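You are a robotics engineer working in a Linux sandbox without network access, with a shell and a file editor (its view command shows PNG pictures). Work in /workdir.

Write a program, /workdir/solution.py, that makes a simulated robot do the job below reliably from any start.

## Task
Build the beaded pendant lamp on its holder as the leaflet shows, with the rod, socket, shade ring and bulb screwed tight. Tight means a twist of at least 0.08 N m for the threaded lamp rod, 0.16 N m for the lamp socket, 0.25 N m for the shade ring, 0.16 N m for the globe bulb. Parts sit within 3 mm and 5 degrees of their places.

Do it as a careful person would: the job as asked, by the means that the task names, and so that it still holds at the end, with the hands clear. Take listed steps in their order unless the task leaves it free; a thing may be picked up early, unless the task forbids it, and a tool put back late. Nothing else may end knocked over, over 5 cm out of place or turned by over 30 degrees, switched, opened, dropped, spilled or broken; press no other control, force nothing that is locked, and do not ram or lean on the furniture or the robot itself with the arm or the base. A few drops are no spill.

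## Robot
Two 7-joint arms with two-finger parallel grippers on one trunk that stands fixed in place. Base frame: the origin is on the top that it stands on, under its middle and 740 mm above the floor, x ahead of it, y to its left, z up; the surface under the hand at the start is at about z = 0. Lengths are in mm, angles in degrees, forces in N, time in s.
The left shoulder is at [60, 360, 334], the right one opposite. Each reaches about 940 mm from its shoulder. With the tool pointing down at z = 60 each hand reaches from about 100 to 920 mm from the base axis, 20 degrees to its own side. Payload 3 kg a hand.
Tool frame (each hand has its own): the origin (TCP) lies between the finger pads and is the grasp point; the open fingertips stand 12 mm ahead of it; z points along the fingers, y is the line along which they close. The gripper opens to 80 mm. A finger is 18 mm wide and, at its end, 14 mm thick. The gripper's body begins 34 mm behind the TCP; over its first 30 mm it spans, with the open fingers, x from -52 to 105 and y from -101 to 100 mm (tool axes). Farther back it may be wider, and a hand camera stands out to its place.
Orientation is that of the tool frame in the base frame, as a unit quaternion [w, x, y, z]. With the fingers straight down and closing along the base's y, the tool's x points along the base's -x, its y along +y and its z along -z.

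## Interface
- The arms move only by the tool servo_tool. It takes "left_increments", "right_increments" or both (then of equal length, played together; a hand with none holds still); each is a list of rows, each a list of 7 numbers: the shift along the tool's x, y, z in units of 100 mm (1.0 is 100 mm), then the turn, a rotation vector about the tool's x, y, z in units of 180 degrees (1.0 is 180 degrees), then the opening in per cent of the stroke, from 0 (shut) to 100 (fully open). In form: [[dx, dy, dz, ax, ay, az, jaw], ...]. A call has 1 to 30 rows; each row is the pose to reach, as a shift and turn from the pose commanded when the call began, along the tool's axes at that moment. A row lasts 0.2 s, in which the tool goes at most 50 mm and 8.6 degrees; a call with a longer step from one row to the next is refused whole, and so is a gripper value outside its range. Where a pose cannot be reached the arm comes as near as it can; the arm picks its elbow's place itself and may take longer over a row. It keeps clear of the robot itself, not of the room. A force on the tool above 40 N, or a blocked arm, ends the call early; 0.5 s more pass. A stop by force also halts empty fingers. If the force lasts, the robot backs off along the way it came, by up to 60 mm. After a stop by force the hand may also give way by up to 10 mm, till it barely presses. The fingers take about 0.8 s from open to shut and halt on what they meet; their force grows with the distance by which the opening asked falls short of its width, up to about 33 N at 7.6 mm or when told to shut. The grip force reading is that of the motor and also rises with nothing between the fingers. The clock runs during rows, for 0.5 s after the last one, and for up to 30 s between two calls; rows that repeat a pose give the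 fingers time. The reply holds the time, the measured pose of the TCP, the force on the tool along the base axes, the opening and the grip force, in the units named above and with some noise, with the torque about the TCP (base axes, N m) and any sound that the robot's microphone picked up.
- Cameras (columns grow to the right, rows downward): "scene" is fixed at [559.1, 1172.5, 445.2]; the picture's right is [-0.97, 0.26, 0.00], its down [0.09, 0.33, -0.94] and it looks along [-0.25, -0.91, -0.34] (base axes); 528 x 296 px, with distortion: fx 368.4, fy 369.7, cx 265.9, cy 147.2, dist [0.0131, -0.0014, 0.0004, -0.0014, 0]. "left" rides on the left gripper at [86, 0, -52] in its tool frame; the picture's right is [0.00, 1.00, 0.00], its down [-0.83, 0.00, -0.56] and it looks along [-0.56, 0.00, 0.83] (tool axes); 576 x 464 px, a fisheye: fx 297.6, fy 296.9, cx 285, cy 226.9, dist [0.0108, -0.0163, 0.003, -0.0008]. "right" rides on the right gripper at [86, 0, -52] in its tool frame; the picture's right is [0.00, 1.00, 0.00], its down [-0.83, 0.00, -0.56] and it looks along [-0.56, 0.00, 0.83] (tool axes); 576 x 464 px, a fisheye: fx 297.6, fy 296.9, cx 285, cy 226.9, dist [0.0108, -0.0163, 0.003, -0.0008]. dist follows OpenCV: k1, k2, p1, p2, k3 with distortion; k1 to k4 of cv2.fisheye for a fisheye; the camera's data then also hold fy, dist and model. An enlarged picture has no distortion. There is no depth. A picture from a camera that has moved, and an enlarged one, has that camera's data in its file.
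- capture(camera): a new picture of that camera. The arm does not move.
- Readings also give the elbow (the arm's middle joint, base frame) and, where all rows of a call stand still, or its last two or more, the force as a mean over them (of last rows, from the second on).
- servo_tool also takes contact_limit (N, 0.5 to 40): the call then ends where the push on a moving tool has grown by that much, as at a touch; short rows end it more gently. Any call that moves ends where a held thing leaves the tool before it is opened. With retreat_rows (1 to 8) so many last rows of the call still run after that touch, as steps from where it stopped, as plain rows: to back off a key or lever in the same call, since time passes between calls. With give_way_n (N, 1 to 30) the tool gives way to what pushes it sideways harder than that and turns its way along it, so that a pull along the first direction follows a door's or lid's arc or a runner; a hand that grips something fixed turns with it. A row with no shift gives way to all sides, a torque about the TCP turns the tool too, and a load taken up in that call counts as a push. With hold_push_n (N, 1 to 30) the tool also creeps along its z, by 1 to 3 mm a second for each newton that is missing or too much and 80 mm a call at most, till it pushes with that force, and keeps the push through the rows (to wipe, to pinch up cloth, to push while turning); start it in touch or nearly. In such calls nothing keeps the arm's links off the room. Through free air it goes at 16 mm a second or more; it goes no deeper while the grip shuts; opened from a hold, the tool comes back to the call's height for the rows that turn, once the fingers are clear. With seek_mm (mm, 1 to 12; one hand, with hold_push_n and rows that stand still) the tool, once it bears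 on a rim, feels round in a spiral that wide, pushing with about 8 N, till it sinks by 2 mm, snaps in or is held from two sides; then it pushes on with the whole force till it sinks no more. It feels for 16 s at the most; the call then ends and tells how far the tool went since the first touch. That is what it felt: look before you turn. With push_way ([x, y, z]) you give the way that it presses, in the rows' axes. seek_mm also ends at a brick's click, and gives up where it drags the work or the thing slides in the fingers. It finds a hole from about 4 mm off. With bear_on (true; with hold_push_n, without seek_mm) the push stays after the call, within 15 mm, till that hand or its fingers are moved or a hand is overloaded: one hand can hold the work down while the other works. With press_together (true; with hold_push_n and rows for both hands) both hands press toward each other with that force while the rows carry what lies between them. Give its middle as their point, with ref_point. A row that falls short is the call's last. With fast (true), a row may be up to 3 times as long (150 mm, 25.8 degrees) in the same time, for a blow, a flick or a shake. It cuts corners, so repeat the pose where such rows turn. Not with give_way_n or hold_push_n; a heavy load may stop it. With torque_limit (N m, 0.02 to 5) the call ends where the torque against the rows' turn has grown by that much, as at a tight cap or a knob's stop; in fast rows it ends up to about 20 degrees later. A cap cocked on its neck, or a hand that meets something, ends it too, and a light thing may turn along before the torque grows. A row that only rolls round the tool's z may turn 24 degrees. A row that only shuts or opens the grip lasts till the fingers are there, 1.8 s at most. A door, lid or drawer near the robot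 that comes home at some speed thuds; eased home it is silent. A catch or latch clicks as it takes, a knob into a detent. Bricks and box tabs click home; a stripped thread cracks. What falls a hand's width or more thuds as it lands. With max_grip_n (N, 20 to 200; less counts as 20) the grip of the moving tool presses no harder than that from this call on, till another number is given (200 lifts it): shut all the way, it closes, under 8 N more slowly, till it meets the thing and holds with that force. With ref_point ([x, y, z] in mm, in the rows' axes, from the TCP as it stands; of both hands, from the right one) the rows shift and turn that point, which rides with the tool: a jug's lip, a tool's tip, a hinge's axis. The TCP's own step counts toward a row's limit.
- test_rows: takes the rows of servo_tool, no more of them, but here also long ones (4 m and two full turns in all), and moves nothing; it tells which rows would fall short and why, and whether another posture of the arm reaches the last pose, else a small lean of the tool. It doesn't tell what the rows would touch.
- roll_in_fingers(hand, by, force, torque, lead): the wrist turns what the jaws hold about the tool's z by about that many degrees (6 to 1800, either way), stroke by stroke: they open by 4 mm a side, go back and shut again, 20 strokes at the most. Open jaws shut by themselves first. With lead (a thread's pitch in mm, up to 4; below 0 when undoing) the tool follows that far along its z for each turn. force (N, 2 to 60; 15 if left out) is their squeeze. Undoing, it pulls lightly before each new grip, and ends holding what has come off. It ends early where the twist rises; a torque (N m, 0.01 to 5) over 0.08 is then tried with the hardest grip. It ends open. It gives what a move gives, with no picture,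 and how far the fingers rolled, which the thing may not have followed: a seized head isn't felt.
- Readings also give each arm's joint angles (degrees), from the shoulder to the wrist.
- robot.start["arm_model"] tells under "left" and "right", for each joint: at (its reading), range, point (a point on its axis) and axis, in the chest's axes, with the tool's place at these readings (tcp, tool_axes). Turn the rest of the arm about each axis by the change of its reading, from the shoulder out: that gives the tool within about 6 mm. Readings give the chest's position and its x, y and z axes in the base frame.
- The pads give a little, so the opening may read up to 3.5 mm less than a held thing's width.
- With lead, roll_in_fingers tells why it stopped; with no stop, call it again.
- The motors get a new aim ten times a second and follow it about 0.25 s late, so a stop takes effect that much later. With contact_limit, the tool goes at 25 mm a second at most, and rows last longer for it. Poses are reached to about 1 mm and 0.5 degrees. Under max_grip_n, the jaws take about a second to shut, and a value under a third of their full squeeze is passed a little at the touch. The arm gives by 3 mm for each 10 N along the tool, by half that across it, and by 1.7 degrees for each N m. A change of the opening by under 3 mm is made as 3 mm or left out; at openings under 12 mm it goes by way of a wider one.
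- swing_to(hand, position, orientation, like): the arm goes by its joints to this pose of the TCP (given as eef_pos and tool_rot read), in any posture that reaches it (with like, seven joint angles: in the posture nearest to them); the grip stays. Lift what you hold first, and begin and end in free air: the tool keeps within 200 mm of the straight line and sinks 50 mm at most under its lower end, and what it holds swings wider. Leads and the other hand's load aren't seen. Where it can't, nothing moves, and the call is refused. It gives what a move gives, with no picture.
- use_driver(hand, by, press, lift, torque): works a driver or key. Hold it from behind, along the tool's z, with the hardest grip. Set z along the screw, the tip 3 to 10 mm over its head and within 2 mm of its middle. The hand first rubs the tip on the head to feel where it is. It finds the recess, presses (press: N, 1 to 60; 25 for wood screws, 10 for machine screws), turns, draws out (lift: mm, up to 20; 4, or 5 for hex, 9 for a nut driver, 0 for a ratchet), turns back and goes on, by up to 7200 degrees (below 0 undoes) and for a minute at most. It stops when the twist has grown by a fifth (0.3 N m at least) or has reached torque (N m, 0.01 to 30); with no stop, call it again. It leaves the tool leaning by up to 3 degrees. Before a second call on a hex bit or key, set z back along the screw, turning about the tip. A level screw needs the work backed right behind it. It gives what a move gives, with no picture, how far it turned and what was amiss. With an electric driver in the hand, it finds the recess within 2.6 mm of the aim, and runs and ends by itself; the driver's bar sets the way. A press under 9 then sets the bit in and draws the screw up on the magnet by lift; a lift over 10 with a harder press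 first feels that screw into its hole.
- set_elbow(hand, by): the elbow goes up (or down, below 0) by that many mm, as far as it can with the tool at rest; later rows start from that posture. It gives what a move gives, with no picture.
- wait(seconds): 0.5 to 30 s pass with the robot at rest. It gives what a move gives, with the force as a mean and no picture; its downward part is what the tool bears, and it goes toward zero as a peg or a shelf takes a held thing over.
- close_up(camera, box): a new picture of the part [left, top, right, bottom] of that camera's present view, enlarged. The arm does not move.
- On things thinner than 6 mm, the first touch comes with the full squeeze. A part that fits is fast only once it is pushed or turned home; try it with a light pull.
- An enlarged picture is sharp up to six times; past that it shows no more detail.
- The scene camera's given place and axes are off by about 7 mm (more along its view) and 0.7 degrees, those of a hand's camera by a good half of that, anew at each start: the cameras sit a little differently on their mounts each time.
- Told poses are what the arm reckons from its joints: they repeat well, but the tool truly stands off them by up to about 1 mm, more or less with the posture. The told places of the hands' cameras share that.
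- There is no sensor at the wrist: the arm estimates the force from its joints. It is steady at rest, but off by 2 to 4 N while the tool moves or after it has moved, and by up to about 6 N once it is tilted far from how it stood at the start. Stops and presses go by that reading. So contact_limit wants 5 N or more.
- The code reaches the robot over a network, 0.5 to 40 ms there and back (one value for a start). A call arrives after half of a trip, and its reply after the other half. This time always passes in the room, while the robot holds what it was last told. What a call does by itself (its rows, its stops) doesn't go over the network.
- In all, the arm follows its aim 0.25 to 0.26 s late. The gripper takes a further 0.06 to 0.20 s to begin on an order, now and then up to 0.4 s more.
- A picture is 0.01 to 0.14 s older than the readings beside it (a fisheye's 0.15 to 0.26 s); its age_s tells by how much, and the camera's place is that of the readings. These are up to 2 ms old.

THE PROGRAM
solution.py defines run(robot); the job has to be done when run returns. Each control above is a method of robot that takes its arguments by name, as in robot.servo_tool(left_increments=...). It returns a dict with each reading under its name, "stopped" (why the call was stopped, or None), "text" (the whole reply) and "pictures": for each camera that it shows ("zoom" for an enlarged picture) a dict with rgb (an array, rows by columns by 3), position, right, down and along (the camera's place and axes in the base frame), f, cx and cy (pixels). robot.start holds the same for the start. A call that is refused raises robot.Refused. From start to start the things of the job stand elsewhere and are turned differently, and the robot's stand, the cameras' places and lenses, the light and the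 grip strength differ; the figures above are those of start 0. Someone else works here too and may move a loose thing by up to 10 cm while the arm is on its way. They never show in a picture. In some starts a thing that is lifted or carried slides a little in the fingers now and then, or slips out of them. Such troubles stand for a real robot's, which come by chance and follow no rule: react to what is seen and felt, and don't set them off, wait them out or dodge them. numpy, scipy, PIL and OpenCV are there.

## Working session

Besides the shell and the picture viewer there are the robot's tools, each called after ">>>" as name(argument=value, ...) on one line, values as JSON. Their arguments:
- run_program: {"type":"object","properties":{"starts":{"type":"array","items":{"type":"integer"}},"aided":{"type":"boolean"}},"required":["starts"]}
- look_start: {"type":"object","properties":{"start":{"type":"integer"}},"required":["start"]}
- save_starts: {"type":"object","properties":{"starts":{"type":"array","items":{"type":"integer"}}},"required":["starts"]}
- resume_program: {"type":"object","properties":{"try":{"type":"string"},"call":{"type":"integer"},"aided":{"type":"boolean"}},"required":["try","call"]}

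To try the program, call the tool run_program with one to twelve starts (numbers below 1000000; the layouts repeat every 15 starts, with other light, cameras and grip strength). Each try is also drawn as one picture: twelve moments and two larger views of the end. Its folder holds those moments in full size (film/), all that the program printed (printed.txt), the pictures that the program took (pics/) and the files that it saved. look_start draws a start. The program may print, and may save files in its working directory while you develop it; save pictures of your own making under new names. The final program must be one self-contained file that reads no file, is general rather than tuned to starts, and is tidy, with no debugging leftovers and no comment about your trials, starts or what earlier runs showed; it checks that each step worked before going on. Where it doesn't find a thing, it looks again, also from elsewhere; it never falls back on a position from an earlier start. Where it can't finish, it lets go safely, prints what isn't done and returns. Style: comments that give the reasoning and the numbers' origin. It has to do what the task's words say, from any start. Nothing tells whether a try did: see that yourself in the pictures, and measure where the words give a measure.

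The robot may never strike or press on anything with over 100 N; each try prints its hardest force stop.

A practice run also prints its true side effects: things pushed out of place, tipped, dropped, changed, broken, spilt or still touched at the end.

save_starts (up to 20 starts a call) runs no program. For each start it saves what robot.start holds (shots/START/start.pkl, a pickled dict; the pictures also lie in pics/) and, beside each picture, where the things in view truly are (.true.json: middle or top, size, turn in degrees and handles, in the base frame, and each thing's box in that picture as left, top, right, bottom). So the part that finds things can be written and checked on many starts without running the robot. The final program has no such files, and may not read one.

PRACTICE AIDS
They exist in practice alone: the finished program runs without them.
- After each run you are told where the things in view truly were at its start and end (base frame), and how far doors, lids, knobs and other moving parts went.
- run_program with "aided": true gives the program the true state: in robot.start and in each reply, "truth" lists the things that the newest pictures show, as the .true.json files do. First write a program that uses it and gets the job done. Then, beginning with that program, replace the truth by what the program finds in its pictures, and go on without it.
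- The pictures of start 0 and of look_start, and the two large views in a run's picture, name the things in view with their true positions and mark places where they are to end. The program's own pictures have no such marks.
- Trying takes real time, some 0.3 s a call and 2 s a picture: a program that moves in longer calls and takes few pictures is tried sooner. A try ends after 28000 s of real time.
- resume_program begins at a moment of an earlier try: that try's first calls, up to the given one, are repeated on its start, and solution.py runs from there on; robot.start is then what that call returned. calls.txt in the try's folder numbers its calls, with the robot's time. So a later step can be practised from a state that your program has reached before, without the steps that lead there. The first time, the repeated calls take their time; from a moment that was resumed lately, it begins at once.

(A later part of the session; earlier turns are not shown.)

```bash
cd /workdir && cat src/30_hand.py src/35_parts.py
```

```text
# ---------------------------------------------------------------- moving one arm

# Rest postures: the upper arm near upright and the hand folded in or raised. The shoulder is
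# twice as wide as it is deep, so it is also tried twisted against the forearm's heading.
RESTS = np.array([[heading - twist, lean, twist, elbow, 0, wrist, -45]
                  for heading in range(-105, 76, 15) for twist in (-90, -45, 0, 45, 90) if heading - twist > -160
                  for lean, elbow, wrist in ((-25, 130, 75), (-20, 95, 90), (-15, 70, 90), (15, 70, 90))
                  if heading - twist < 160], float)


class Hand:
    """One arm with its gripper. The readings are shared and always the newest."""

    def __init__(self, robot, readings, side, rng):
        self.robot, self.readings, self.side, self.rng = robot, readings, side, rng
        self.linkage = Linkage(robot.start, side)
        self.base = at_height(self.linkage.point[1], 0)
        self.other = None           # the other hand
        self.load = NO_BALLS        # what it carries, as balls in tool axes
        self.opening = self.width
        self.leeway = 0.0           # see Space
        self.mount = np.zeros(6)    # how its camera truly sits, see View
        self.top_colour = None      # how the bare top looks to it
        self.take_stock()

    def read(self, name):
        return np.array(self.readings[f"{self.side}_{name}"], float)

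    @property
    def place(self):
        return self.read("eef_pos")

    @property
    def axes(self):
        return Rotation.from_quat(np.roll(self.read("tool_rot"), -1)).as_matrix()

    @property
    def joints(self):
        return self.read("joint angles")

    @property
    def width(self):
        return float(self.read("gripper_width"))

    def take_stock(self):
        """Rows count from the commanded pose; where that is unknown, the measured one stands in."""
        self.aim, self.aim_axes = self.place, self.axes

    def order(self, control, **arguments):
        """Use a control; gives the reason why it stopped early, or an empty text."""
        reply = getattr(self.robot, control)(**arguments)
        self.readings.update(reply)
        stopped = reply["stopped"] or ""
        if "left the tool" in stopped:
            self.take_stock()
            raise Trouble("it slipped out of the fingers")
        return stopped

    def rows(self, place, axes, step, twist):
        shift = self.aim_axes.T @ (place - self.aim)
        roll = turn_vector(self.aim_axes.T @ axes)
        count = int(np.ceil(max(1, np.linalg.norm(shift) / step, np.linalg.norm(roll) / twist)))
        return [[*(shift * share / 100).tolist(), *(roll * share / 180).tolist(), min(self.opening / 0.8, 100.0)]
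                for share in np.arange(1, count + 1) / count]

    def move(self, place=None, axes=None, opening=None, step=20.0, twist=8.0, dwell=0, **options):
        """Straight to a pose, in rows of so many mm and degrees; gives why it stopped early."""
        place = self.aim if place is None else np.array(place, float)
        axes = self.aim_axes if axes is None else axes
        if opening is not None:
            self.opening = float(min(opening, 80))
        rows = self.rows(place, axes, max(step, np.linalg.norm(place - self.aim) / 24), twist)
        stopped = self.order("servo_tool", **{f"{self.side}_increments": rows + rows[-1:] * dwell}, **options)
        if stopped or "hold_push_n" in options or np.linalg.norm(self.place - place) > 5:
            self.take_stock()
        else:
            self.aim, self.aim_axes = place, axes
        return stopped

    def settle(self, place, axes):
        """Go to a pose in free air and take out what the arm lags behind its aim; whether it is there."""
        for _ in range(3):
            self.move(place, axes)
            if np.linalg.norm(self.place - place) < 0.6 and np.abs(turn_vector(self.axes.T @ axes)).max() < 0.4:
                return True
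            self.take_stock()
        return np.linalg.norm(self.place - place) < 2

    def reaches(self, place, axes=None):
        """Whether the controller would let the tool go straight to that pose."""
        rows = self.rows(place, self.aim_axes if axes is None else axes, 10, 8)
        return "every row is in reach" in self.robot.test_rows(**{f"{self.side}_increments": rows})["text"]

    def swing(self, posture):
        """To a nearby posture by the joints; whether the controller took it."""
        place, axes = (value[0] for value in self.linkage.pose(posture))
        try:
            stopped = self.order("swing_to", hand=self.side, position=place.tolist(), like=posture.tolist(),
                                 orientation=np.roll(Rotation.from_matrix(axes).as_quat(), 1).tolist())
        except self.robot.Refused:
            return False
        self.aim, self.aim_axes = place, axes
        if stopped:
            self.take_stock()
            raise Trouble(f"the {self.side} arm was stopped on its way ({stopped})")
        return True

    def balls(self):
        centres, radius = self.linkage.balls(self.joints, np.r_[finger_balls(self.opening), self.load])
        return np.c_[centres[0], radius]

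    def stem(self):
        """The part of the arm that cannot make way for the other one."""
        foot = self.linkage.link == 0
        return np.r_[np.c_[self.linkage.centre[foot], self.linkage.radius[foot]],
                     [[*at_height(self.base, z), 62] for z in range(170, 360, 40)]]

    def space(self, solids):
        return Space(self.linkage, solids, self.other.balls(), self.opening, self.load)

    def approaches(self, places, axes, rise, solids, work=(), opening=None, load=NO_BALLS, sweep=0.0):
        """Ways down onto one of these poses, given that the other arm makes room."""
        space = Space(self.linkage, solids, self.other.stem(), opening or self.opening, load, work, self.leeway)
        return space.approaches(places, axes, rise, self.joints, self.rng, sweep)

    def come_to(self, approaches, solids):
        """Go to the start of the best approach that works out, and give that approach, or None."""
        for enough in (35, 70, 70, 70, 70, 70):
            if not approaches:
                break
            way = approaches[0]
            self.other.make_room([self.joints, way.above, way.there, *way.rolled], solids, enough)
            if (self.space([]).clearances(np.array([way.above, way.there]))[:, 1].min() > -5
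                    and self.travel(way.above, solids) and self.settle(way.start, way.axes) and self.reaches(way.place)):
                # The arm picks its elbow's place itself, some degrees off the plan.
                if way.space.clearances(self.linkage.solve(self.joints, way.place, way.axes)[0])[0, 2] > -3:
                    return way
            approaches = [other for other in approaches if np.abs(other.above - way.above).max() > 45
                          or angle_between(other.axes[:, 0], way.axes[:, 0]) > 15]
        return None

    def travel(self, posture, solids):
        """Round the solids to a posture, in legs short enough that swing_to keeps to the plan;
        whether it got there, or nearly."""
        space = self.space(solids + [Slab(0)])
        for leg in (60, 30, 30, 30, 15, 15, 15, 15):
            start, way = self.joints, space.route(self.joints, posture, self.rng)
            if not way or all(self._follow(corner, leg) for corner in way):
                return bool(way)
            if leg < 30 and np.abs(self.joints - start).max() < 1:
                break
        # swing_to keeps a few mm farther from the robot than plain rows, which can go the rest of the way.
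        return np.abs(self.joints - posture).max() < 20 and space.is_free(self.joints, posture, lambda q: -2)

    def _follow(self, corner, leg):
        start = self.joints
        count = int((np.abs(corner - start) * [1, 1, 1, 1, 1, 1, 0.5]).max() / leg) + 1
        for posture in np.linspace(start, corner, count + 1)[1:]:
            if not (self.swing(posture) or self.swing((self.joints + posture) / 2) and self.swing(posture)):
                # swing_to shuns tightly folded postures; plain rows take the arm out of them.
                step = (posture - self.joints) * min(1, 15 / np.abs(posture - self.joints).max())
                self.move(*(value[0] for value in self.linkage.pose(self.joints + step)), contact_limit=15)
                return False
        return True

    def make_room(self, postures, solids, enough):
        """Unless the other arm, in and between those postures, has enough room, rest where it has most."""
        centres, radius = self.other.linkage.balls(
            np.concatenate([np.linspace(a, b, 5) for a, b in zip(postures, postures[1:])]), self.other.load)
        moving = np.r_[self.other.linkage.link > 0, np.full(len(self.other.load), True)]
        busy = np.c_[centres[:, moving].reshape(-1, 3), np.tile(radius[moving], len(centres))]
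        space = Space(self.linkage, [], busy, self.opening, self.load)
        if space.clearances(self.joints[None])[0, 1] > enough:
            return
        rests = RESTS[(self.space(solids).gap(RESTS) > 25) & (self.linkage.pose(RESTS)[0][:, 2] > 380)]
        rests = np.r_[[self.joints], rests]
        score = np.minimum(space.clearances(rests)[:, 1], 70) - np.abs(rests - self.joints)[:, :4].sum(1) / 25
        score[0] += 4       # a small gain is not worth a move
        for best in np.argsort(-score)[:3]:
            if best == 0 or self.travel(rests[best], solids):
                return

    def _view(self, picture):
        return View(picture, self.mount, np.r_[TRUNK, self.balls(), self.other.balls()])

    def look(self):
        self.order("wait", seconds=0.5)     # a picture is up to 0.26 s older than its pose
        return self._view(self.robot.capture(camera=self.side)["pictures"][self.side])

    def enlarge(self, view, point, size):
        """A close-up of what lies within size mm of a point, if that shows more than the view."""
        half = max(40, size * view.scale(point))        # past that a close-up gets no sharper
        if half > 150:
            return view
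        middle = np.clip(view.project(point), half, view.size - half)
        box = np.r_[middle - half, middle + half].astype(int).tolist()
        return self._view(self.robot.close_up(camera=self.side, box=box)["pictures"]["zoom"])

    def look_at(self, shape, pose, reach):
        """A close-up that holds the shape, if that is within reach mm of the pose."""
        size = np.hypot(shape.radius, shape.height / 2) + reach + 4
        return self.enlarge(self.look(), shape.middle(pose), size)


# ---------------------------------------------------------------- the parts

class Lathe:
    """A turned shape, given by its half section: (radius, height) corners, anticlockwise."""

    ANGLES = np.linspace(0, 2 * np.pi, 73)
    CELL, MARGIN = 0.25, 100.0      # of the table of distances from the section

    def __init__(self, section):
        self.corners = corners = np.array(section, float)
        self.radius, self.height = corners.max(0)
        sides = np.roll(corners, -1, 0) - corners
        normals = unit(sides[:, ::-1] * [1, -1])
        before = np.roll(normals, 1, 0)
        sharp = np.sum(normals * before, 1) < 0.94          # bends of over 20 degrees show as rims
        self.rims = corners[sharp & (corners[:, 0] > 0)]
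        first = np.where(sharp[:, None], normals, unit(normals + before))
        last = np.where(np.roll(sharp, -1)[:, None], normals, np.roll(first, -1, 0))
        counts = np.clip(np.linalg.norm(sides, axis=1) / 1.5, 2, 60).astype(int)
        self.skin = np.concatenate([np.linspace([*c, *a], [*(c + s), *b], n)       # r, z and their normal
                                    for c, s, a, b, n in zip(corners, sides, first, last, counts)])
        filled = np.zeros(np.int32(np.array([self.height + self.MARGIN, self.radius]) / self.CELL + self.MARGIN / self.CELL),
                          np.uint8)
        cv2.fillPoly(filled, [np.int32((corners + [0, self.MARGIN]) / self.CELL)], 1)
        outside, inside = (cv2.distanceTransform(image, cv2.DIST_L2, 0) for image in (1 - filled, filled))
        self.distances = (outside - inside) * self.CELL

    def middle(self, pose):
        return pose.foot + pose.axis * self.height / 2

    def distance(self, pose, points):
        """How far points are from the body; below 0 inside it."""
        way = points - pose.foot
        z = way @ pose.axis
        cells = (z + self.MARGIN) / self.CELL, np.sqrt(np.maximum((way ** 2).sum(-1) - z ** 2, 0)) / self.CELL
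        row, column = (np.clip(cell, 0, count - 1) for cell, count in zip(cells, self.distances.shape))
        return self.distances[row.astype(int), column.astype(int)] + np.hypot(cells[0] - row, cells[1] - column) * self.CELL

    def outline(self, pose, eye):
        """Points on the rims and the silhouette that are seen from eye, and the edges' directions."""
        foot, axis = pose
        ahead = unit(np.cross(np.cross(axis, eye - foot + 1e-6), axis))
        frame = np.c_[ahead, np.cross(axis, ahead), axis]
        out = np.c_[np.cos(self.ANGLES), np.sin(self.ANGLES), 0 * self.ANGLES] @ frame.T

        def spun(rz):
            return rz[:, 0, None, None] * out + rz[:, 1, None, None] * axis

        points, along = [foot + spun(self.rims).reshape(-1, 3)], [np.tile(np.cross(axis, out), (len(self.rims), 1))]
        probes = points[:]
        skin = np.dstack([foot + spun(self.skin[:, :2]), spun(self.skin[:, 2:])])
        facing = np.sum((eye - skin[..., :3]) * skin[..., 3:], 2)
        for a, b in ((np.s_[:-1], np.s_[1:]), (np.s_[:, :-1], np.s_[:, 1:])):
            flips = (facing[a] * facing[b] < 0) & (np.abs(skin[a] - skin[b])[..., :3].max(2) > 1e-3)
            share = (facing[a][flips] / (facing[a] - facing[b])[flips])[:, None]
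            edge, normal = np.hsplit(skin[a][flips] * (1 - share) + skin[b][flips] * share, 2)
            points.append(edge)
            along.append(unit(np.cross(normal, eye - edge)))
            probes.append(edge + 0.5 * normal)      # clear of the facets that the view grazes
        seen = ~self.hides(pose, np.concatenate(probes), eye, np.geomspace(0.8, 2.5 * self.radius, 60))
        return np.concatenate(points)[seen], np.concatenate(along)[seen]

    def hides(self, pose, points, eye, steps):
        """For each point, whether the way from it to the eye is in the body at one of the steps (mm)."""
        return self.distance(pose, points[:, None] + unit(eye - points)[:, None] * steps[:, None]).min(1) < -0.4


class Among:
    """A shape as it looks among other things, which hide some of its outline."""

    def __init__(self, shape, things):
        self.shape, self.things, self.height = shape, things, shape.height

    def outline(self, pose, eye):
        points, along = self.shape.outline(pose, eye)
        seen = np.ones(len(points), bool)
        for thing in self.things:
            seen &= ~thing.part.hides(thing.pose, points, eye, np.arange(2, 200, 1.5))
        return (points[seen], along[seen]) if seen.sum() > 20 else (points, along)


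def bead(radius, height):
    """An ellipsoid (radius over the ribs) with flat ends and a chamfered bore."""
    end = np.arccos(11 / radius)
    belly = [(radius * np.cos(a), height / 2 * (1 + np.sin(a) / np.sin(end))) for a in np.linspace(-end, end, 13)]
    return [(5.7, 1), (6.7, 0), *belly, (6.7, height), (5.7, height - 1)]


class Nut:
    """The lower end of the rod, with its hexagon nut turned by yaw degrees."""

    SHAFT = Lathe([(0, 18), (5, 18), (5, 46), (0, 46)])
    SHAFT.rims = SHAFT.rims[:0]
    height = 30.0

    def __init__(self, yaw):
        self.corners = 8.5 * turn(UP, yaw + np.arange(0, 361, 60.0))[..., 0]

    def outline(self, pose, eye):
        tilt = turn_onto(UP, pose.axis)
        ahead = unit(at_height((eye - pose.foot) @ tilt, 0))
        points, along = [], []
        for a, b in zip(self.corners, self.corners[1:]):
            for z in (13, 18) if (a + b) @ ahead > 5 else (18,):
                edge = np.linspace(a, b, 12)[1:-1]
                edge = edge[(edge @ ahead > 0) | (np.abs(edge @ np.cross(UP, ahead)) > 5.8)]     # not behind the rod
                points.append((edge + z * UP) @ tilt.T + pose.foot)
                along.append(np.tile(tilt @ unit(b - a), (len(edge), 1)))
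        shaft = self.SHAFT.outline(pose, eye)
        return np.concatenate([*points, shaft[0]]), np.concatenate([*along, shaft[1]])


class Part(Lathe):
    """A kind of part. grip: where along its axis the pads take it; width: what the jaws read
    there; wall: distance of the gripped wall from its axis; stands: height of its foot where it is
    laid out; lies: the tilts at which it may rest or lean when fallen; even: whether both ends are alike."""

    def __init__(self, name, section, grip, width, wall=0.0, stands=0.0, lies=(), even=False):
        super().__init__(section)
        self.name, self.grip, self.width, self.wall = name, grip, width, wall
        self.stands, self.even = stands, even
        self.size = np.linalg.norm(self.corners - [0, self.height / 2], axis=1).max()       # from its middle
        self.fallen = []        # the axes it may have, in steps that move it by 8 mm, or by half its radius
        for tilt in (0, *lies):
            count = int(2 * np.pi * self.size * np.sin(np.radians(tilt)) / min(8, self.radius / 2)) + 1
            self.fallen += list(slanted(np.arange(count) * 360 / count, tilt))

    def level(self, pose):
        """The height of its lowest point."""
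        return pose.foot[2] + (self.corners @ [-np.hypot(*pose.axis[:2]), pose.axis[2]]).min()

    def resting(self, view, pixel, axis, level):
        """The pose that has its middle in that pixel and its lowest point at that level."""
        centred = Pose(-axis * self.height / 2, axis)
        return Pose(view.on_level(pixel, level - self.level(centred)) + centred.foot, axis)

    def balls(self, pose):
        """Balls that wrap it."""
        size = max(min(self.radius, self.height / 2), 10)
        ring = (self.radius - size) * turn(UP, np.arange(0, 360, 30.0))[..., 0] if self.radius > size + 4 else [0 * UP]
        heights = np.linspace(min(size, self.height / 2), max(self.height - size, self.height / 2), int(self.height / size))
        centres = np.array([out + z * UP for out in ring for z in set(heights)])
        return np.c_[centres @ turn_onto(UP, pose.axis).T + pose.foot, np.full(len(centres), size * 1.25)]


# The sections were measured in calibrated close-ups; they are good to about 0.2 mm.
ROD = Part("rod", [(0, 0), (4, 0), (5, 1), (5, 13), (8, 13), (8, 18), (5, 18), (5, 193), (4, 194), (0, 194)],
           grip=181, width=9.6, stands=14, lies=[82, 91, 100])
CANOPY = Part("canopy", [(5.6, 27), (57, 8), (57, 0), (60, 0), (60, 11), (14, 28.5), (14, 38.9), (13, 40),
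                         (6.6, 40), (5.6, 39)], grip=41.5, width=27, lies=[7, 14, 21, 148])
COLLAR = Part("collar", [(5.6, 1), (6.6, 0), (10.5, 0), (12, 1.5), (12, 10.5), (10.5, 12), (6.6, 12), (5.6, 11)],
              grip=6, width=23, lies=[30, 60, 90], even=True)
LARGE = Part("large bead", bead(25.8, 42), grip=22, width=50, lies=range(15, 91, 15), even=True)
MEDIUM = Part("medium bead", bead(21.5, 35), grip=18.5, width=41, lies=range(18, 91, 18), even=True)
SMALL = Part("small bead", bead(17, 28), grip=15, width=32.5, lies=range(18, 91, 18), even=True)
CUP = Part("socket cup", [(5.6, 0), (22.5, 0), (23.5, 1), (23.5, 13.5), (23, 14), (21, 14), (20, 13), (20, 3.7),
                          (5.6, 3.7)], grip=7, width=46, lies=[18, 36, 54, 90, 160, 180])
SOCKET = Part("socket", [(5, 0), (18.8, 0), (18.8, 13), (23, 13), (23, 15), (18.8, 15), (18.8, 46.5), (17.3, 48),
                         (14.6, 48), (13.4, 46.8), (13.4, 26), (5, 26)], grip=40, width=37, lies=[15, 30, 70, 84, 98, 112, 180])
SHADE = Part("shade", [(19.4, 0), (70, 0), (70, 40), (67, 40), (66.5, 3.5), (19.4, 3.5)],
             grip=31, width=2.5, wall=68.5, lies=[7, 14, 21, 180])
RING = Part("shade ring", [(19.4, 0), (25.3, 0), (26, 1), (26, 12), (25.3, 13), (20.4, 13), (19.4, 11.8)],
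            grip=6.5, width=51, lies=[16, 32, 48, 90], even=True)
BULB = Part("bulb", [(0, 0), (9.5, 0), (12.3, 3), (12.3, 21), (14.7, 21),
                     *[(24 * np.cos(a), 52.5 + 24 * np.sin(a)) for a in np.radians(np.linspace(-42, 90, 12))]],
            grip=53, width=46, stands=6, lies=[12, 24, 50, 63, 76, 90])

BUSH = Lathe([(5.2, 21), (10, 21), (10, 33.8), (9.2, 34.8), (6.1, 34.9), (5.2, 33.7)])
TIP = Lathe([(0, 174), (5, 174), (5, 193), (4, 194), (0, 194)])         # the rod's upper end
TIP.rims = TIP.rims[1:]

# The leaflet's steps. seat: height of the part's foot on the lamp; lead: its thread's pitch;
# thread: how far it screws in; torque: what the wrist tightens it with, which is 1.6 to 1.9 times
# what the task asks, as the arm only estimates it.
Step = namedtuple("Step", "part seat lead thread torque", defaults=(0, 0, 0))
STEPS = [Step(ROD, 22, 1.0, 6, 0.14), Step(CANOPY, 18), Step(COLLAR, 58), Step(LARGE, 70), Step(COLLAR, 112),
         Step(MEDIUM, 124), Step(COLLAR, 159), Step(SMALL, 171), Step(CUP, 199), Step(SOCKET, 204, 1.0, 4, 0.3),
         Step(SHADE, 219), Step(RING, 222, 2.0, 6, 0.4), Step(BULB, 230, 3.6, 9, 0.3)]
```

```bash
cd /workdir && cat src/40_view.py src/45_holder.py src/46_fixtures.py
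```

```text
# ---------------------------------------------------------------- pictures

class View:
    """A picture with its camera. The mount (shift in mm and turn in degrees, in the camera's
    own axes) says how the camera truly sits compared with its told pose."""

    def __init__(self, picture, mount, robot_balls=NO_BALLS):
        self.rgb, self.robot_balls = picture["rgb"], robot_balls
        self.size = np.array(self.rgb.shape[1::-1])
        self.centre = np.array([picture["cx"], picture["cy"]])
        self.focal = np.array([picture["f"], picture.get("fy", picture["f"])])
        self.fisheye = picture["dist"] if picture.get("model") == "fisheye" else None
        self.told_place = np.array(picture["position"], float)
        self.told_axes = Rotation.from_matrix(np.c_[picture["right"], picture["down"], picture["along"]]).as_matrix()
        self._edges, self._free, self._heeded = {}, None, np.ones(self.rgb.shape[:2], np.float32)
        self.remount(mount)

    def remount(self, mount):
        self.place = self.told_place + self.told_axes @ mount[:3]
        self.axes = self.told_axes @ Rotation.from_rotvec(mount[3:], degrees=True).as_matrix()
        return self

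    def _bend(self, angle):
        return angle * np.polyval([*self.fisheye[::-1], 1], angle ** 2)

    def project(self, points):
        local = (points - self.place) @ self.axes
        if self.fisheye is None:
            return self.centre + self.focal * local[..., :2] / np.maximum(local[..., 2:], 1e-3)
        off = np.linalg.norm(local[..., :2], axis=-1, keepdims=True) + 1e-9
        angle = np.minimum(np.arctan2(off, local[..., 2:]), 1.6)
        return self.centre + self.focal * local[..., :2] / off * self._bend(angle)

    def rays(self, pixels):
        flat = (pixels - self.centre) / self.focal
        off = np.linalg.norm(flat, axis=-1, keepdims=True) + 1e-9
        table = np.linspace(0, 1.6, 200)
        angle = np.arctan(off) if self.fisheye is None else np.interp(off, self._bend(table), table)
        return np.concatenate([flat / off * np.sin(angle), np.cos(angle)], -1) @ self.axes.T

    def on_level(self, pixels, z):
        """Where the pixels' rays meet the height z; rays that never do end far away."""
        rays = self.rays(pixels)
        return self.place + rays * (self.place[2] - z) / np.maximum(-rays[..., 2:], 1e-3)

    def shows(self, pixels, border=0):
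        return ((pixels >= border) & (pixels <= self.size - 1 - border)).all(-1)

    def scale(self, point):
        """Pixels for each mm at that point."""
        return np.abs(self.project(point + self.axes[:, 0] / 2) - self.project(point - self.axes[:, 0] / 2))[0]

    def unhidden(self, points):
        """Whether points lie in the picture, and not behind the robot."""
        if self._free is None:
            rays = self.rays(np.dstack(np.meshgrid(*(np.arange(2.0, n, 4) for n in self.size))))
            towards = self.robot_balls[:, :3] - self.place
            grazing = (towards ** 2).sum(1) - (1.3 * self.robot_balls[:, 3]) ** 2      # balls miss the corners
            ahead = grazing > 25 ** 2                           # not the camera's own housing
            self._free = (rays @ towards[ahead].T < np.sqrt(grazing[ahead])).all(2)
            self._free &= rays @ self.axes[:, 2] > 0.45         # the fisheye's corners are black
        pixels = self.project(points)
        cells = np.clip(pixels // 4, 0, np.array(self._free.shape[::-1]) - 1).astype(int)
        return self.shows(pixels, 2) & self._free[cells[..., 1], cells[..., 0]]

    def colours(self):
        """Logarithms of red over green, of blue over green and of the brightness."""
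        red, green, blue = cv2.split(np.log(cv2.GaussianBlur(self.rgb.astype(np.float32), (0, 0), 1.2) + 8))
        return np.dstack([red - green, blue - green, (red + green + blue) / 3])

    def edges(self, blur):
        """The picture's structure tensor at that blur in pixels: two channels for the edges'
        doubled direction and one for their strength. Logarithms make it alike in any light."""
        blur = round(1.25 ** round(np.log(max(blur, 1)) / np.log(1.25)), 2)
        if blur not in self._edges:
            smooth = cv2.GaussianBlur(np.log(self.rgb.astype(np.float32) + 12), (0, 0), blur)
            x, y = (cv2.Sobel(smooth, -1, *order, scale=blur / 8) for order in ((1, 0), (0, 1)))
            self._edges[blur] = cv2.merge([cv2.transform(channel, np.ones((1, 3)) / 3) * self._heeded
                                           for channel in (x * x - y * y, 2 * x * y, x * x + y * y)])
        return self._edges[blur]

    def without(self, things):
        """The same view, blind to edges within 3 mm of those of known things."""
        view = copy.copy(self)
        view._edges, view._heeded = {}, self._heeded.copy()
        for thing in things:
            radius, pixels = int(3 * self.scale(thing.middle)) + 1, self.project(thing.edges(self.place))
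            for x, y in pixels[self.shows(pixels)].astype(int).tolist():
                cv2.circle(view._heeded, (x, y), radius, 0, -1)
        return view

    def trace(self, points, along):
        """An outline in the picture: the indices of the points kept, their pixels and normals."""
        pixels = self.project(points)
        normals = unit(self.project(points + 0.1 * along) - pixels)[:, ::-1] * [1, -1]
        spacing = np.clip(np.ptp(points, axis=0).max() / 25, 0.7, 1.4) * self.scale(points.mean(0))
        cells = np.round(pixels / max(spacing, 2)) @ [1, 9999]
        kept = np.unique(cells, return_index=True)[1]           # where points crowd, one stands for all
        return kept, pixels[kept], normals[kept]


def sample(image, pixels):
    """An image's values at a row or a grid of pixels."""
    values = cv2.remap(image, np.float32(pixels if pixels.ndim == 3 else pixels[None]), None, cv2.INTER_LINEAR)
    return values if pixels.ndim == 3 else values[0]


FAINT = 0.02 ** 2       # edge strength that counts half: a step of about 5 % in brightness


def doubled(normals):
    return np.c_[normals[:, 0] ** 2 - normals[:, 1] ** 2, 2 * normals[:, 0] * normals[:, 1]]


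def agreement(view, outline, blur):
    """How well the picture's edges follow an outline: near 1 on true edges, 0 by chance.
    Edges that all run one way, such as the table's, make no more than 0.35."""
    _, pixels, normals = view.trace(*outline)
    edges = sample(view.edges(blur * view.scale(outline[0].mean(0))), pixels)
    agree = np.sum(edges[:, :2] * doubled(normals), 1) / (edges[:, 2] + FAINT)
    facing = (normals @ turn(UP, np.arange(0, 180, 15.0))[:, :2, 0].T) ** 2
    return min(agree.mean(), (agree @ facing / facing.sum(0)).min() + 0.35)


def slide(view, outline, reach, blur):
    """Shift an outline over the picture by up to reach mm. Gives the best agreement, and the
    ray on which the outline's middle then lies."""
    middle = outline[0].mean(0)
    scale = view.scale(middle)
    step = max(1, int(blur * scale))
    edges = view.edges(blur * scale)[::step, ::step]
    field = (edges[..., :2] / (edges[..., 2:] + FAINT)).transpose(2, 0, 1)
    _, pixels, normals = view.trace(*outline)
    span = int(reach * scale / step) + 1
    cells = np.round(pixels / step).astype(int) + span
    field = np.pad(np.ascontiguousarray(field), ((0, 0), (2 * span,) * 2, (2 * span,) * 2))
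    total = np.zeros((2, 2 * span + 1, 2 * span + 1), np.float32)
    for (x, y), weight in zip(cells, doubled(normals).astype(np.float32)[..., None, None]):
        if 0 <= x < field.shape[2] - 2 * span and 0 <= y < field.shape[1] - 2 * span:
            total += field[:, y:y + 2 * span + 1, x:x + 2 * span + 1] * weight
    total = total.sum(0) / len(cells)
    best = np.array(np.unravel_index(total.argmax(), total.shape)[::-1])
    return total.max(), view.rays(view.project(middle) + (best - span) * step)


def pair_up(view, outline, reach):
    """For an outline's points, the nearest edges within reach mm. Gives a function that tells,
    for those points in a new place, how many mm they miss these edges by, weighted."""
    scale = view.scale(outline[0].mean(0))
    kept, pixels, normals = view.trace(*outline)
    offsets = np.linspace(-1, 1, 17) * max(reach * scale, 2.5)
    edges = sample(view.edges(reach * scale / 4), pixels[:, None] + offsets[:, None] * normals[:, None])
    across = np.maximum(np.sum(edges[..., :2] * doubled(normals)[:, None], 2), 0)
    strength = np.sqrt(across)
    left, mid, right = strength[:, :-2], strength[:, 1:-1], strength[:, 2:]
    merit = (mid > left) * (mid >= right) * np.sqrt(mid) * np.exp(-np.linspace(-1, 1, 15) ** 2)
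    pick = np.arange(len(kept)), merit.argmax(1)
    finer = (left - right)[pick] / np.minimum(2 * (left - 2 * mid + right)[pick], -1e-9)
    found = pixels + normals * (offsets[1:-1][pick[1]] + np.clip(finer, -1, 1) * (offsets[1] - offsets[0]))[:, None]
    weight = (merit[pick] > 0) * (across / (edges[..., 2] + FAINT))[:, 1:-1][pick]
    return lambda points: weight * np.sum((view.project(points[kept]) - found) * normals, 1) / scale


def solve(misses, start, spread, tolerance):
    """Robust Gauss-Newton steps on misses(x), with x kept near 0 by its spread. Misses beyond
    the tolerance fade out; as neighbours err alike, all of them weigh as much as 30 would."""
    x = np.array(start, float)
    miss = misses(x)
    slope = np.array([misses(x + 0.05 * row) - miss for row in np.eye(len(x))]).T / 0.05
    change = np.zeros(len(x))
    for _ in range(8):
        weight = 30 / len(miss) / 0.15 ** 2 / (1 + ((miss + slope @ change) / tolerance) ** 2) ** 2
        firm = np.diag(np.array(spread, float) ** -2)
        change = -np.linalg.solve(slope.T * weight @ slope + firm, slope.T * weight @ miss + firm @ x)
    return x + change


def fit(views, shape, pose, spread):
    """Lay a shape's outline on the pictures' edges. The spread says how far it may be from
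    the given pose: sideways and in height (mm), and in tilt (degrees)."""
    middle = pose.foot + pose.axis * shape.height / 2
    across = np.linalg.svd(pose.axis[None])[2][1:]

    def moved(x):
        rotation = Rotation.from_rotvec(x[3:] @ across, degrees=True).as_matrix()
        return rotation, middle + x[:3] - rotation @ middle

    x, found = np.zeros(5), pose
    for reach in (3.0, 2.0, 1.2, 0.8, 0.6):
        rotation, shift = moved(x)
        outlines = [shape.outline(found, view.place) for view in views]
        pairs = [(pair_up(view, outline, reach), (outline[0] - shift) @ rotation) for view, outline in zip(views, outlines)]

        def misses(x):
            rotation, shift = moved(x)
            return np.concatenate([miss(points @ rotation.T + shift) for miss, points in pairs])

        x = solve(misses, x, np.array(spread)[[0, 0, 1, 2, 2]], reach / 2)
        rotation, shift = moved(x)
        found = Pose(rotation @ pose.foot + shift, rotation @ pose.axis)
    return found


# A pose with its agreement, and its merit, which also counts how many edges it explains.
Guess = namedtuple("Guess", "merit score pose")


def rate(views, shape, pose):
    outlines = [shape.outline(pose, view.place) for view in views]
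    scores, counts = np.array([(agreement(view, outline, 0.35), len(view.trace(*outline)[0]))
                               for view, outline in zip(views, outlines)]).T
    return Guess((scores - 0.35) @ counts, scores.mean(), pose)


def best_first(guesses):
    return sorted(guesses, key=lambda guess: -guess.merit)


def shifted(view, shape, pose, reach, spread):
    """Slide a shape's outline to where it fits the picture best. The picture gives a ray;
    the place on it is the likeliest by the spread."""
    outline = shape.outline(pose, view.place)
    score, ray = slide(view, outline, reach, min(0.5 + reach / 20, 1.3))
    start, firm = view.place - outline[0].mean(0), np.array(spread, float)[[0, 0, 1]] ** -2
    return Guess((score - 0.3) * len(view.trace(*outline)[0]), score,
                 Pose(pose.foot + start - ray * (firm * start @ ray) / (firm * ray @ ray), pose.axis))


def sightings(view, shape, poses, reach, spread):
    """The likeliest guesses at a shape that is within reach mm of one of the poses, best first."""
    slid = best_first(shifted(view, shape, pose, reach, spread) for pose in poses)[:5]
    return best_first(rate([view], shape, fit([view], shape, guess.pose, spread)) for guess in slid)


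def sight(view, shape, pose, reach, spread):
    """Find a shape within reach mm of a pose."""
    return sightings(view, shape, [pose], reach, spread)[0]


def sight_twice(first, second, part, pose):
    """Settle a guess from the first view by a second one. The first leaves open how far off the part
    is, and of the thin rod also how it leans toward the camera and which way round it lies."""
    views, middle = [first, second], part.middle(pose)
    ray = unit(first.place - middle)
    points, along = part.outline(pose, second.place)
    swings = turn(unit(np.cross(ray, pose.axis)), np.arange(-24, 25, 1.5) if part is ROD else [0])
    swing, place = max(((swing, middle + depth * ray) for swing in swings for depth in range(-40, 50, 2)), key=lambda way:
                       agreement(second, ((points - middle) @ way[0].T + way[1], along @ way[0].T), 1.3))
    pose = fit(views, part, Pose(place + swing @ (pose.foot - middle), swing @ pose.axis), (8, 8, 8))
    if part is ROD:
        poses = [Pose(part.middle(pose) + (slip - part.height / 2) * axis, axis)
                 for axis in (pose.axis, -pose.axis) for slip in range(-30, 31, 2)]
        pose = fit(views, part, best_first(rate(views, part, pose) for pose in poses)[0].pose, (3, 3, 2))
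    return rate(views, part, pose)


# ---------------------------------------------------------------- the holder as a gauge for the cameras

def holder_outline(eye):
    """Board, strap, screw heads and bush, in the holder's own axes (x along the strap)."""
    points, along = ([part] for part in BUSH.outline(Pose(np.zeros(3), UP), eye))
    for corner in ([80, 80, 18], [48, 11, 21]):
        corners = np.array([[1, 1, 1], [-1, 1, 1], [-1, -1, 1], [1, -1, 1]]) * corner
        for a, b in zip(corners, np.roll(corners, 1, 0)):
            points.append(np.linspace(a, b, int(np.abs(b - a).max() / 4))[1:-1])
            along.append(np.tile(unit(b - a), (len(points[-1]), 1)))
    out = turn(UP, np.arange(0, 360, 20.0))[..., 0]
    for screw in [(x, y, 18.5) for x in (-68, 68) for y in (-68, 68)] + [(-36, 0, 21.5), (36, 0, 21.5)]:
        points.append(screw + 3.6 * out)
        along.append(np.cross(UP, out))
    return np.concatenate(points), np.concatenate(along)


def calibrate(views, place, yaw):
    """Find how a camera sits, and the holder's place and yaw, so that all its views of the holder
    agree: (agreement, place, yaw, mount). The views are left with that mount."""
    def unpack(x):
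        for view in views:
            view.remount(x[4:])
        return turn(UP, yaw + x[3]), place + x[:3]

    x = np.zeros(10)
    spread = [10, 10, 0.3, 5, 3, 3, 7, 0.4, 0.4, 0.4]       # the last six: the camera's stated errors
    for reach in (12, 10, 8, 6, 4, 2.5, 1.5, 1, 1):
        axes, origin = unpack(x)
        own = [holder_outline((view.place - origin) @ axes) for view in views]
        outlines = [(points @ axes.T + origin, along @ axes.T) for points, along in own]
        pairs = [pair_up(view, outline, reach) for view, outline in zip(views, outlines)]

        def misses(x):
            axes, origin = unpack(x)
            return np.concatenate([miss(points @ axes.T + origin) for miss, (points, _) in zip(pairs, own)])

        x = solve(misses, x, spread, reach / 2)
    origin = unpack(x)[1]
    score = np.median([agreement(view, outline, 0.5) for view, outline in zip(views, outlines)])
    return score, at_height(origin, 0), yaw + x[3], x[4:]


# ---------------------------------------------------------------- the table seen from above

CELL = 5.0
PLAN = np.stack(np.meshgrid(np.arange(-400, 1000, CELL), np.arange(-900, 900, CELL), 0.0, indexing="ij"), -1)[:, :, 0]


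def ramp(values, low, high):
    return np.clip((values - low) / (high - low), 0, 1)


def top_colour(views):
    """The colour of the bare top: the commonest one between the robot's feet."""
    near = PLAN[(np.abs(PLAN[..., 0] - 90) < 140) & (np.abs(PLAN[..., 1]) < 300)][::5]
    colours = np.concatenate([sample(view.colours(), view.project(near))[view.unhidden(near)] for view in views])
    alike = np.linalg.norm(colours[::10, None, :2] - colours[:, :2], axis=2) < 0.04
    return np.median(colours[alike[alike.sum(1).argmax()]], 0)


def materials(view, top):
    """For each pixel, how much it looks like the bare top, like wood and like paper.
    Shadows shift the top's colour by up to 0.08 and darken it by 0.5; things differ by more."""
    change = view.colours() - top
    bare = 1 - ramp(np.linalg.norm(change / [0.09, 0.09, 0.7], axis=2), 0.8, 1.2)
    wood = ramp(change[..., 0] - change[..., 1], 0.28, 0.42)
    paper = (1 - bare) * (1 - wood) * ramp(change[..., 2], 0.1, 0.45)
    return np.float32(np.dstack([bare, wood, paper]))


def mean_materials(looks, points):
    """The materials at points, as a mean over the views that show them (0 where none does).
    looks holds views with their materials."""
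    seen = [view.unhidden(points)[..., None] for view, _ in looks]
    total = sum(sample(image, view.project(points)) * ok for (view, image), ok in zip(looks, seen))
    return np.float32(total / np.maximum(sum(seen), 1))


def patch(xs, ys, z, weights):
    """Marks on a level grid: x, y, z and shares of the weights for (bare, wood, paper)."""
    return [(x, y, z, *np.array(weights) / (len(xs) * len(ys))) for x in xs for y in ys]


def frame(half, z, weights):
    """Marks along the sides of a square."""
    side = np.linspace(-half, half, 7)
    return patch(side, [-half, half], z, weights) + patch([-half, half], side, z, weights)


# The holder is a board 160 mm square, with a steel strap along its x.
HOLDER_MARKS = (frame(73, 18, (0, 0.25, 0)) + frame(94, 18, (0.25, -0.5, 0))
                + patch([-40, -25, 25, 40], [0], 18, (0, -0.1, 0)) + patch([0], [-40, -25, 25, 40], 18, (0, 0.1, 0)))
# The leaflet is a sheet of 420 x 297 mm that leans back on a prop; its origin is its foot edge.
LEAN = 27.0
LEAFLET_MARKS = (patch([8], np.linspace(-195, 195, 11), 15, (0, 0, 0.25))
                 + patch([-8], np.linspace(-195, 195, 11), 0, (0.25, 0, 0))
                 + [mark for z in (40, 120, 200, 250) for x in [z * np.tan(np.radians(LEAN))]
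                    for mark in patch([x], [-200, -100, 0, 100, 200], z, (0, 0, 0.125))
                    + patch([x], [-222, 222], z, (0, 0, -0.1))])


def best_place(looks, marks, yaws):
    """Where on the top, and how turned, a thing's marks fit best: (score, place, yaw)."""
    marks = np.array(marks)
    levels = {z: np.pad(mean_materials(looks, PLAN + z * UP), ((60, 60), (60, 60), (0, 0))) for z in set(marks[:, 2])}
    layers = [levels[mark[2]] @ np.float32(mark[3:]) for mark in marks]
    best = (-np.inf, None, None)
    for yaw in yaws:
        cells = np.round(marks[:, :3] @ turn(UP, yaw).T / CELL).astype(int) + 60
        score = sum(layer[x:x + PLAN.shape[0], y:y + PLAN.shape[1]] for layer, (x, y, _) in zip(layers, cells))
        if score.max() > best[0]:
            best = (score.max(), PLAN.reshape(-1, 3)[score.argmax()], yaw)
    return best


def table_top(looks):
    """Which cells lie on the table: those within the hull of its larger bare stretches."""
    bare = ndimage.binary_opening(mean_materials(looks, PLAN)[..., 0] > 0.4, iterations=3)
    labels = ndimage.label(bare)[0]
    sizes = np.bincount(labels[bare])
    hull = cv2.convexHull(cv2.findNonZero(np.uint8(bare & (sizes[labels] > sizes.max() / 20))))
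    return cv2.fillConvexPoly(np.zeros(bare.shape, np.uint8), hull, 1) > 0
```

```bash
cd /workdir && cat src/50_scene.py
```

```text
# ---------------------------------------------------------------- what stands where

LENS, GAZE = np.array([86.0, 0, -52]), unit(np.array([-0.56, 0, 0.83]))     # a hand's camera in its tool axes
YAWS = np.arange(0, 360, 10.0)
SURE = 0.48     # agreement from which a part counts as seen: true ones get 0.55 to 0.9, others up to 0.45


class Thing:
    """A part at its place."""

    def __init__(self, part, pose):
        self.part, self.pose = part, pose
        self.middle = part.middle(pose)

    def distance(self, points):
        return self.part.distance(self.pose, points)

    def edges(self, eye):
        return self.part.outline(self.pose, eye)[0]


# Where a fallen part seems to lie, with the close-up that shows it and the likeliest guesses from that.
Suspect = namedtuple("Suspect", "merit middle view guesses")


def resting_spread(pose):
    """How far a resting part may be from a guess: the support fixes its height, and its tilt if it stands."""
    return (8, 0.5, 0.1) if pose.axis[2] > 0.9999 else (8, 1, 2)


def in_the_way(solids, points, eye):
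    """Whether the solids hide each of the points from an eye (or from its own eye)."""
    way = points[..., None, :] + unit(eye - points)[..., None, :] * np.arange(-8, 320, 8.0)[:, None]
    return np.min([solid.distance(way).min(-1) for solid in solids], 0) < 3


class Scene:
    """What the cameras have found: the fixed things, the loose parts and the lamp so far."""

    def __init__(self, hands, rng):
        self.hands, self.rng = hands, rng
        self.fixed, self.loose, self.built = [], [], []
        self.holes = {}         # the block's places for the rod and the bulb
        self.decoys = []        # places that have looked like a fallen part from one side only
        self.holder = self.board = self.block = self.top = None
        self.robot = [Ball(ball) for ball in np.concatenate([TRUNK] + [hand.stem() for hand in hands]) if ball[2] < 500]

    def lamp(self):
        return [self.board, Thing(BUSH, Pose(self.holder, UP))] + self.built

    def round_about(self, but=None):
        return self.fixed + [thing for thing in self.loose if thing is not but]

    def solids(self):
        return self.lamp() + self.round_about()

    def missing(self):
        return Counter(step.part for step in STEPS[len(self.built):]) - Counter(thing.part for thing in self.loose)

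    def unknown(self):
        """The layer in which the missing parts may be."""
        return Slab(max(part.stands + part.height for part in self.missing()) + 10)

    def forget(self, thing, reach):
        """Count a thing as missing, and the loose ones within reach mm of it."""
        self.built = [other for other in self.built if other is not thing]
        self.loose = [other for other in self.loose if apart(other.middle, thing.middle) > reach]

    def room(self, places):
        """How far places on the table are from the nearest thing."""
        return np.min([solid.distance(places + 8 * UP) for solid in self.solids() + self.robot], 0)

    def free_spots(self, part):
        """Places where a part may be set down, those first that lie well for both arms."""
        inside = ndimage.distance_transform_edt(np.pad(self.top, 1))[1:-1, 1:-1] * CELL
        spots = PLAN[::6, ::6][((inside > part.size + 75) & (self.room(PLAN) > max(part.radius, part.size / 2) + 25))[::6, ::6]]
        awkward = sum((np.linalg.norm(spots - hand.base, axis=1) - 500) ** 2 for hand in self.hands)
        chosen = []
        for spot in spots[np.argsort(awkward + 0.3 * ((spots - self.holder) ** 2).sum(1))]:
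            if all(apart(spot, other) > 70 for other in chosen):
                chosen.append(spot)
        return chosen[:10]

    def look_from(self, eyes, target, rolls, solids, hands=None):
        """Bring the handier camera to one of the eyes, facing the target; gives its hand, or None."""
        axes = np.concatenate([turn(way, rolls) @ turn_onto(DOWN @ GAZE, way) @ DOWN for way in unit(target - eyes)])
        places = np.repeat(eyes, len(rolls), 0) - axes @ LENS
        choice = [(hand, hand.approaches(places, axes, 0, solids)) for hand in hands or self.hands]
        for hand, ways in sorted((pair for pair in choice if pair[1]), key=lambda pair: pair[1][0].cost):
            if hand.come_to(ways, solids):
                return hand
        return None

    def survey(self):
        """Find table, holder and leaflet from high above, and calibrate the cameras on the holder."""
        high = [Slab(280)]      # the leaflet, 265 mm, is the tallest thing
        for hand in self.hands:
            hand.move(at_height(hand.place, max(390, hand.place[2])), contact_limit=15)
        views = {hand: [] for hand in self.hands}
        # The first four stations cover what both arms reach; the others are looked from only if need be.
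        for count, (x, y) in enumerate([(330, 280), (330, -280), (150, -110), (150, 130),
                                        (450, 0), (520, 450), (520, -450), (100, 600), (100, -600)], 1):
            hand = self.look_from(np.array([[x, y, 500.0]]), np.array([x + 125.0, y, 0]), np.arange(-20, 21, 10.0),
                                  high, [self.hands[y < 0]])
            if hand:
                views[hand].append(hand.look())
                hand.top_colour = top_colour(views[hand])
            if count >= 4 and all(views.values()):
                looks = [(view, materials(view, hand.top_colour)) for hand in self.hands for view in views[hand]]
                score, place, yaw = best_place(looks, HOLDER_MARKS, np.arange(0, 180, 2))
                if score > 0.7 and self.find_leaflet(looks):
                    break
        else:
            raise Trouble("the holder or the leaflet is not to be seen")
        places = [self.gauge(hand, views[hand], place, yaw) for hand in self.hands]
        self.holder = np.mean(places, 0)
        self.board = Box(self.holder, turn(UP, yaw), [162, 162, 37])
        self.top = table_top(looks)
        self.find_leaflet(looks)

    def find_leaflet(self, looks):
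        score, place, yaw = best_place(looks, LEAFLET_MARKS, np.arange(0, 360, 2))
        axes = turn(UP, yaw) @ turn([0, 1, 0], LEAN)
        # The box holds the sheet and its prop, with 10 mm to spare for what the fit may be off.
        self.fixed = [Box(place + axes @ [80, 0, 148], axes, [180, 440, 317])]
        return score > 0.55

    def gauge(self, hand, far_views, place, yaw):
        """Calibrate a hand's camera, and give the holder's place. Rolling the wrist takes the camera
        round the holder, which tells its shift from the holder's; the far views tell its turn."""
        solids = self.fixed + [Slab(215)]       # the rod stands 208 mm tall
        views = [view for view in far_views if view.unhidden(place + 30 * UP)]
        for off, height in ((0, 250), (60, 250), (110, 260), (160, 280)):
            places = place + height * UP + off * turn(UP, self.rng.uniform(0, 360, len(YAWS)))[..., 0]
            way = hand.come_to(hand.approaches(places, pointing_down(YAWS), 0, solids, sweep=80), solids)
            for roll in (0, -80, 80) if way else ():
                if hand.travel(way.there + roll * ROLL, solids):
                    views.append(hand.enlarge(hand.look(), place + 18 * UP, 125))
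            if way:
                score, found, _, mount = calibrate(views, place, yaw)
                if score > SURE:
                    hand.mount = mount
                    for view in far_views:
                        view.remount(mount)
                    return found
        raise Trouble(f"the {hand.side} camera gets no clear view of the holder")

    def search(self, wanted, near, spread, fallen):
        """Look over the table for the wanted part and whatever else is missing, first within about
        spread mm of near. Places that were hidden or looked odd get another look from elsewhere."""
        likely = np.exp(-0.5 * ((PLAN - near) ** 2).sum(2) / spread ** 2) + 0.01
        doubt, self.decoys = self.top * likely, []
        for count in range(24):
            if not self.missing() or count >= 10 and wanted not in self.missing():
                return
            doubt *= self.room(PLAN) > 10
            target = PLAN.reshape(-1, 3)[(ndimage.gaussian_filter(doubt, 60 / CELL) * (doubt > 0)).argmax()]
            doubt *= 1 - 0.7 * np.exp(-0.5 * ((PLAN - target) ** 2).sum(2) / 120 ** 2)
            for slant in (10, 25, 40) if count < 8 else self.rng.permutation([10, 25, 40]):
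                eyes = target + 420 * slanted(YAWS[::3], slant)
                eyes = eyes[~in_the_way(self.solids() + self.robot, target + 20 * UP, eyes)]
                hand = len(eyes) and self.look_from(eyes, target, YAWS[::3], self.solids() + [self.unknown()])
                if hand:
                    doubt *= self.scan(hand, wanted if fallen else None, likely)
                    break

    def scan(self, hand, lost, likely):
        """Name what stands out from the bare top in this view; the lost part, if any, may have fallen
        over. Gives for each cell how much of the doubt about it is left."""
        view, cells = hand.look(), PLAN + 8 * UP
        shown = self.top & view.unhidden(cells) & (unit(view.place - cells)[..., 2] > 0.72)
        odd = shown & (sample(materials(view, hand.top_colour), view.project(cells))[..., 0] < 0.5)
        blobs = odd.copy()
        blobs[odd] = ~in_the_way(self.solids(), cells[odd], view.place)
        sizes = ndimage.distance_transform_edt(ndimage.binary_fill_holes(blobs)) * CELL
        # A fallen part may also lie on known things, so their cells are looked at too, though last.
        suspects = self.suspects(hand, view, lost, (sizes + 2 * odd) * likely) if lost in self.missing() else []
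        while self.missing() and sizes.max() > 8:
            point, size = cells.reshape(-1, 3)[sizes.argmax()], sizes.max()
            thing = self.recognise(hand.enlarge(view, point, 1.3 * size + 35), point, size, suspects)
            sizes[np.linalg.norm(cells - point, axis=2) < 1.4 * size + 4] = 0
            if thing:
                sizes[sizes > 0] *= ~in_the_way([thing], cells[sizes > 0], view.place)
        for part in (BULB, ROD):
            if part in self.missing():
                self.look_in_block(hand, view, part, suspects)
        for suspect in suspects[:2]:
            if lost in self.missing() and not self.confirm(lost, suspect):
                self.decoys.append(suspect.middle)
        return np.where(odd, 0.6, ~shown)

    def recognise(self, view, point, size, suspects):
        """Note the standing part that explains most of the edges round a blob of that radius."""
        guesses = {}
        for part in {step.part for step in STEPS[len(self.built):]} - {ROD}:
            if 0.45 * size < part.radius < 1.3 * size + 25:
                pose = part.resting(view, view.project(point), UP, part.stands)
                guesses[part] = sight(view, part, pose, 22, resting_spread(pose))
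        part = max(guesses, key=lambda part: guesses[part].merit, default=None)
        return part and self.note(part, guesses[part], suspects)

    def note(self, part, guess, suspects=()):
        """Add a part that was seen, unless a fallen one explains that place better; gives the thing,
        or None. If none of its kind is missing, and it is plain to see, the nearest one has moved."""
        thing, missing = Thing(part, guess.pose), part in self.missing()
        if guess.score < (SURE if missing else SURE + 0.12) or any(
                other.merit > 1.1 * guess.merit and apart(other.middle, thing.middle) < part.radius + 10
                for other in suspects):
            return None
        alike = [other for other in self.loose if other.part is part]
        nearest = min(alike, key=lambda other: apart(other.middle, thing.middle), default=None)
        if nearest and (not missing or apart(nearest.middle, thing.middle) < 15):
            self.loose.remove(nearest)
        self.loose.append(thing)
        return thing

    def look_in_block(self, hand, view, part, suspects):
        """Bulb and rod stand 58 mm apart in a block. The rod is too thin to make a blob. Once dropped
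        back into their wide holes, the rod may lean by 8 degrees and the bulb by 22."""
        bulb = self.holes.get(BULB, next((thing.pose for thing in self.loose if thing.part is BULB), None))
        if bulb is None or apart(bulb.foot, view.place) > 260:
            return
        if part in self.holes:
            poses = [Pose(self.holes[part].foot, axis) for share in (0.1, 0.4, 0.7, 1)
                     for axis in slanted(YAWS[::3], share * (8 if part is ROD else 22))]
        else:
            poses = [Pose(at_height(bulb.foot, ROD.stands) + 58 * way, UP) for way in slanted(YAWS, 90)]
        view = hand.enlarge(view, bulb.foot + part.height / 2 * UP, part.height / 2 + 35)
        rod = self.note(part, sightings(view, part, poses, 6, (4, 0.5, 1))[0], suspects)
        if rod and not self.holes:
            self.holes = {BULB: bulb, ROD: Pose(rod.pose.foot, UP)}
            x, y, _ = way = unit(at_height(rod.pose.foot - bulb.foot, 0))
            self.block = Box(at_height(bulb.foot, 0) + 24 * way, turn(UP, np.degrees(np.arctan2(y, x))), [134, 56, 52])
            self.fixed.append(self.block)

    def suspects(self, hand, view, part, interest):
        """Where a fallen part may lie, likeliest first. Every way it can lie is tried on close-ups
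        round the cells of most interest, till it is plain to see in one."""
        found, reach = [], max(40, 0.9 * part.size)
        taken = list(self.decoys)
        for _ in range(12):
            if interest.max() <= 0:
                break
            point = PLAN.reshape(-1, 3)[interest.argmax()] + 8 * UP
            interest = interest * (np.linalg.norm(PLAN - point, axis=2) > reach)
            close = hand.enlarge(view, point, part.size + reach).without(self.solids())
            # What it rests on is between 0 and 26 mm high.
            poses = [part.resting(close, close.project(point), axis, 10) for axis in part.fallen]
            guesses = sightings(close, part, poses, reach, (8, 10, 8))
            merit, score, pose = guesses[0]
            middle = part.middle(pose)
            fresh = all(apart(middle, place) > 15 for place in taken)
            taken.append(middle)
            if score > SURE - 0.05:
                found.append(Suspect(merit * (1 if fresh else 0.3), middle, close, guesses))
            if score > 0.65 and fresh:
                break
        return best_first(found)

    def confirm(self, part, suspect):
        """Look at a suspect from a second side, and note it if both views agree on a pose that is not
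        just a piece of some other thing. Gives the thing, or None."""
        ways = np.concatenate([slanted(YAWS[::2], slant) for slant in (8, 22, 36)])
        parallax = np.cross(ways, unit(suspect.view.place - suspect.middle))
        parallax = np.abs(parallax @ suspect.guesses[0].pose.axis) if part is ROD else np.linalg.norm(parallax, axis=1)
        eyes = suspect.middle + 360 * ways[parallax > 0.42]       # 25 degrees apart
        eyes = eyes[~in_the_way(self.solids() + self.robot, suspect.middle + 18 * UP, eyes)]
        hand = len(eyes) and self.look_from(eyes, suspect.middle, YAWS[::3], self.solids() + [self.unknown()])
        if not hand:
            return None
        second = hand.look_at(part, suspect.guesses[0].pose, 30).without(self.solids())
        merit, score, (foot, axis) = best_first(sight_twice(suspect.view, second, part, guess.pose)
                                                for guess in suspect.guesses)[0]
        points = part.outline(Pose(foot, axis), second.place)[0]
        if np.mean(np.min([solid.distance(points) for solid in self.solids() + [Slab(0)]], 0) < 1.5) > 0.5:
            return None
        if part.even and axis[2] < 0:
            foot, axis = foot + axis * part.height, -axis
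        if part not in self.holes and angle_between(axis, UP) < 6 and foot[2] < 4:
            foot, axis = foot + (axis - UP) * part.height / 2, UP
        level = part.level(Pose(foot, axis))
        # Two views agreeing count for more than one, and within 4 mm of the table it rests on that.
        return self.note(part, Guess(merit, score + 0.03, Pose(foot - level * (level < 4) * UP, axis)))
```

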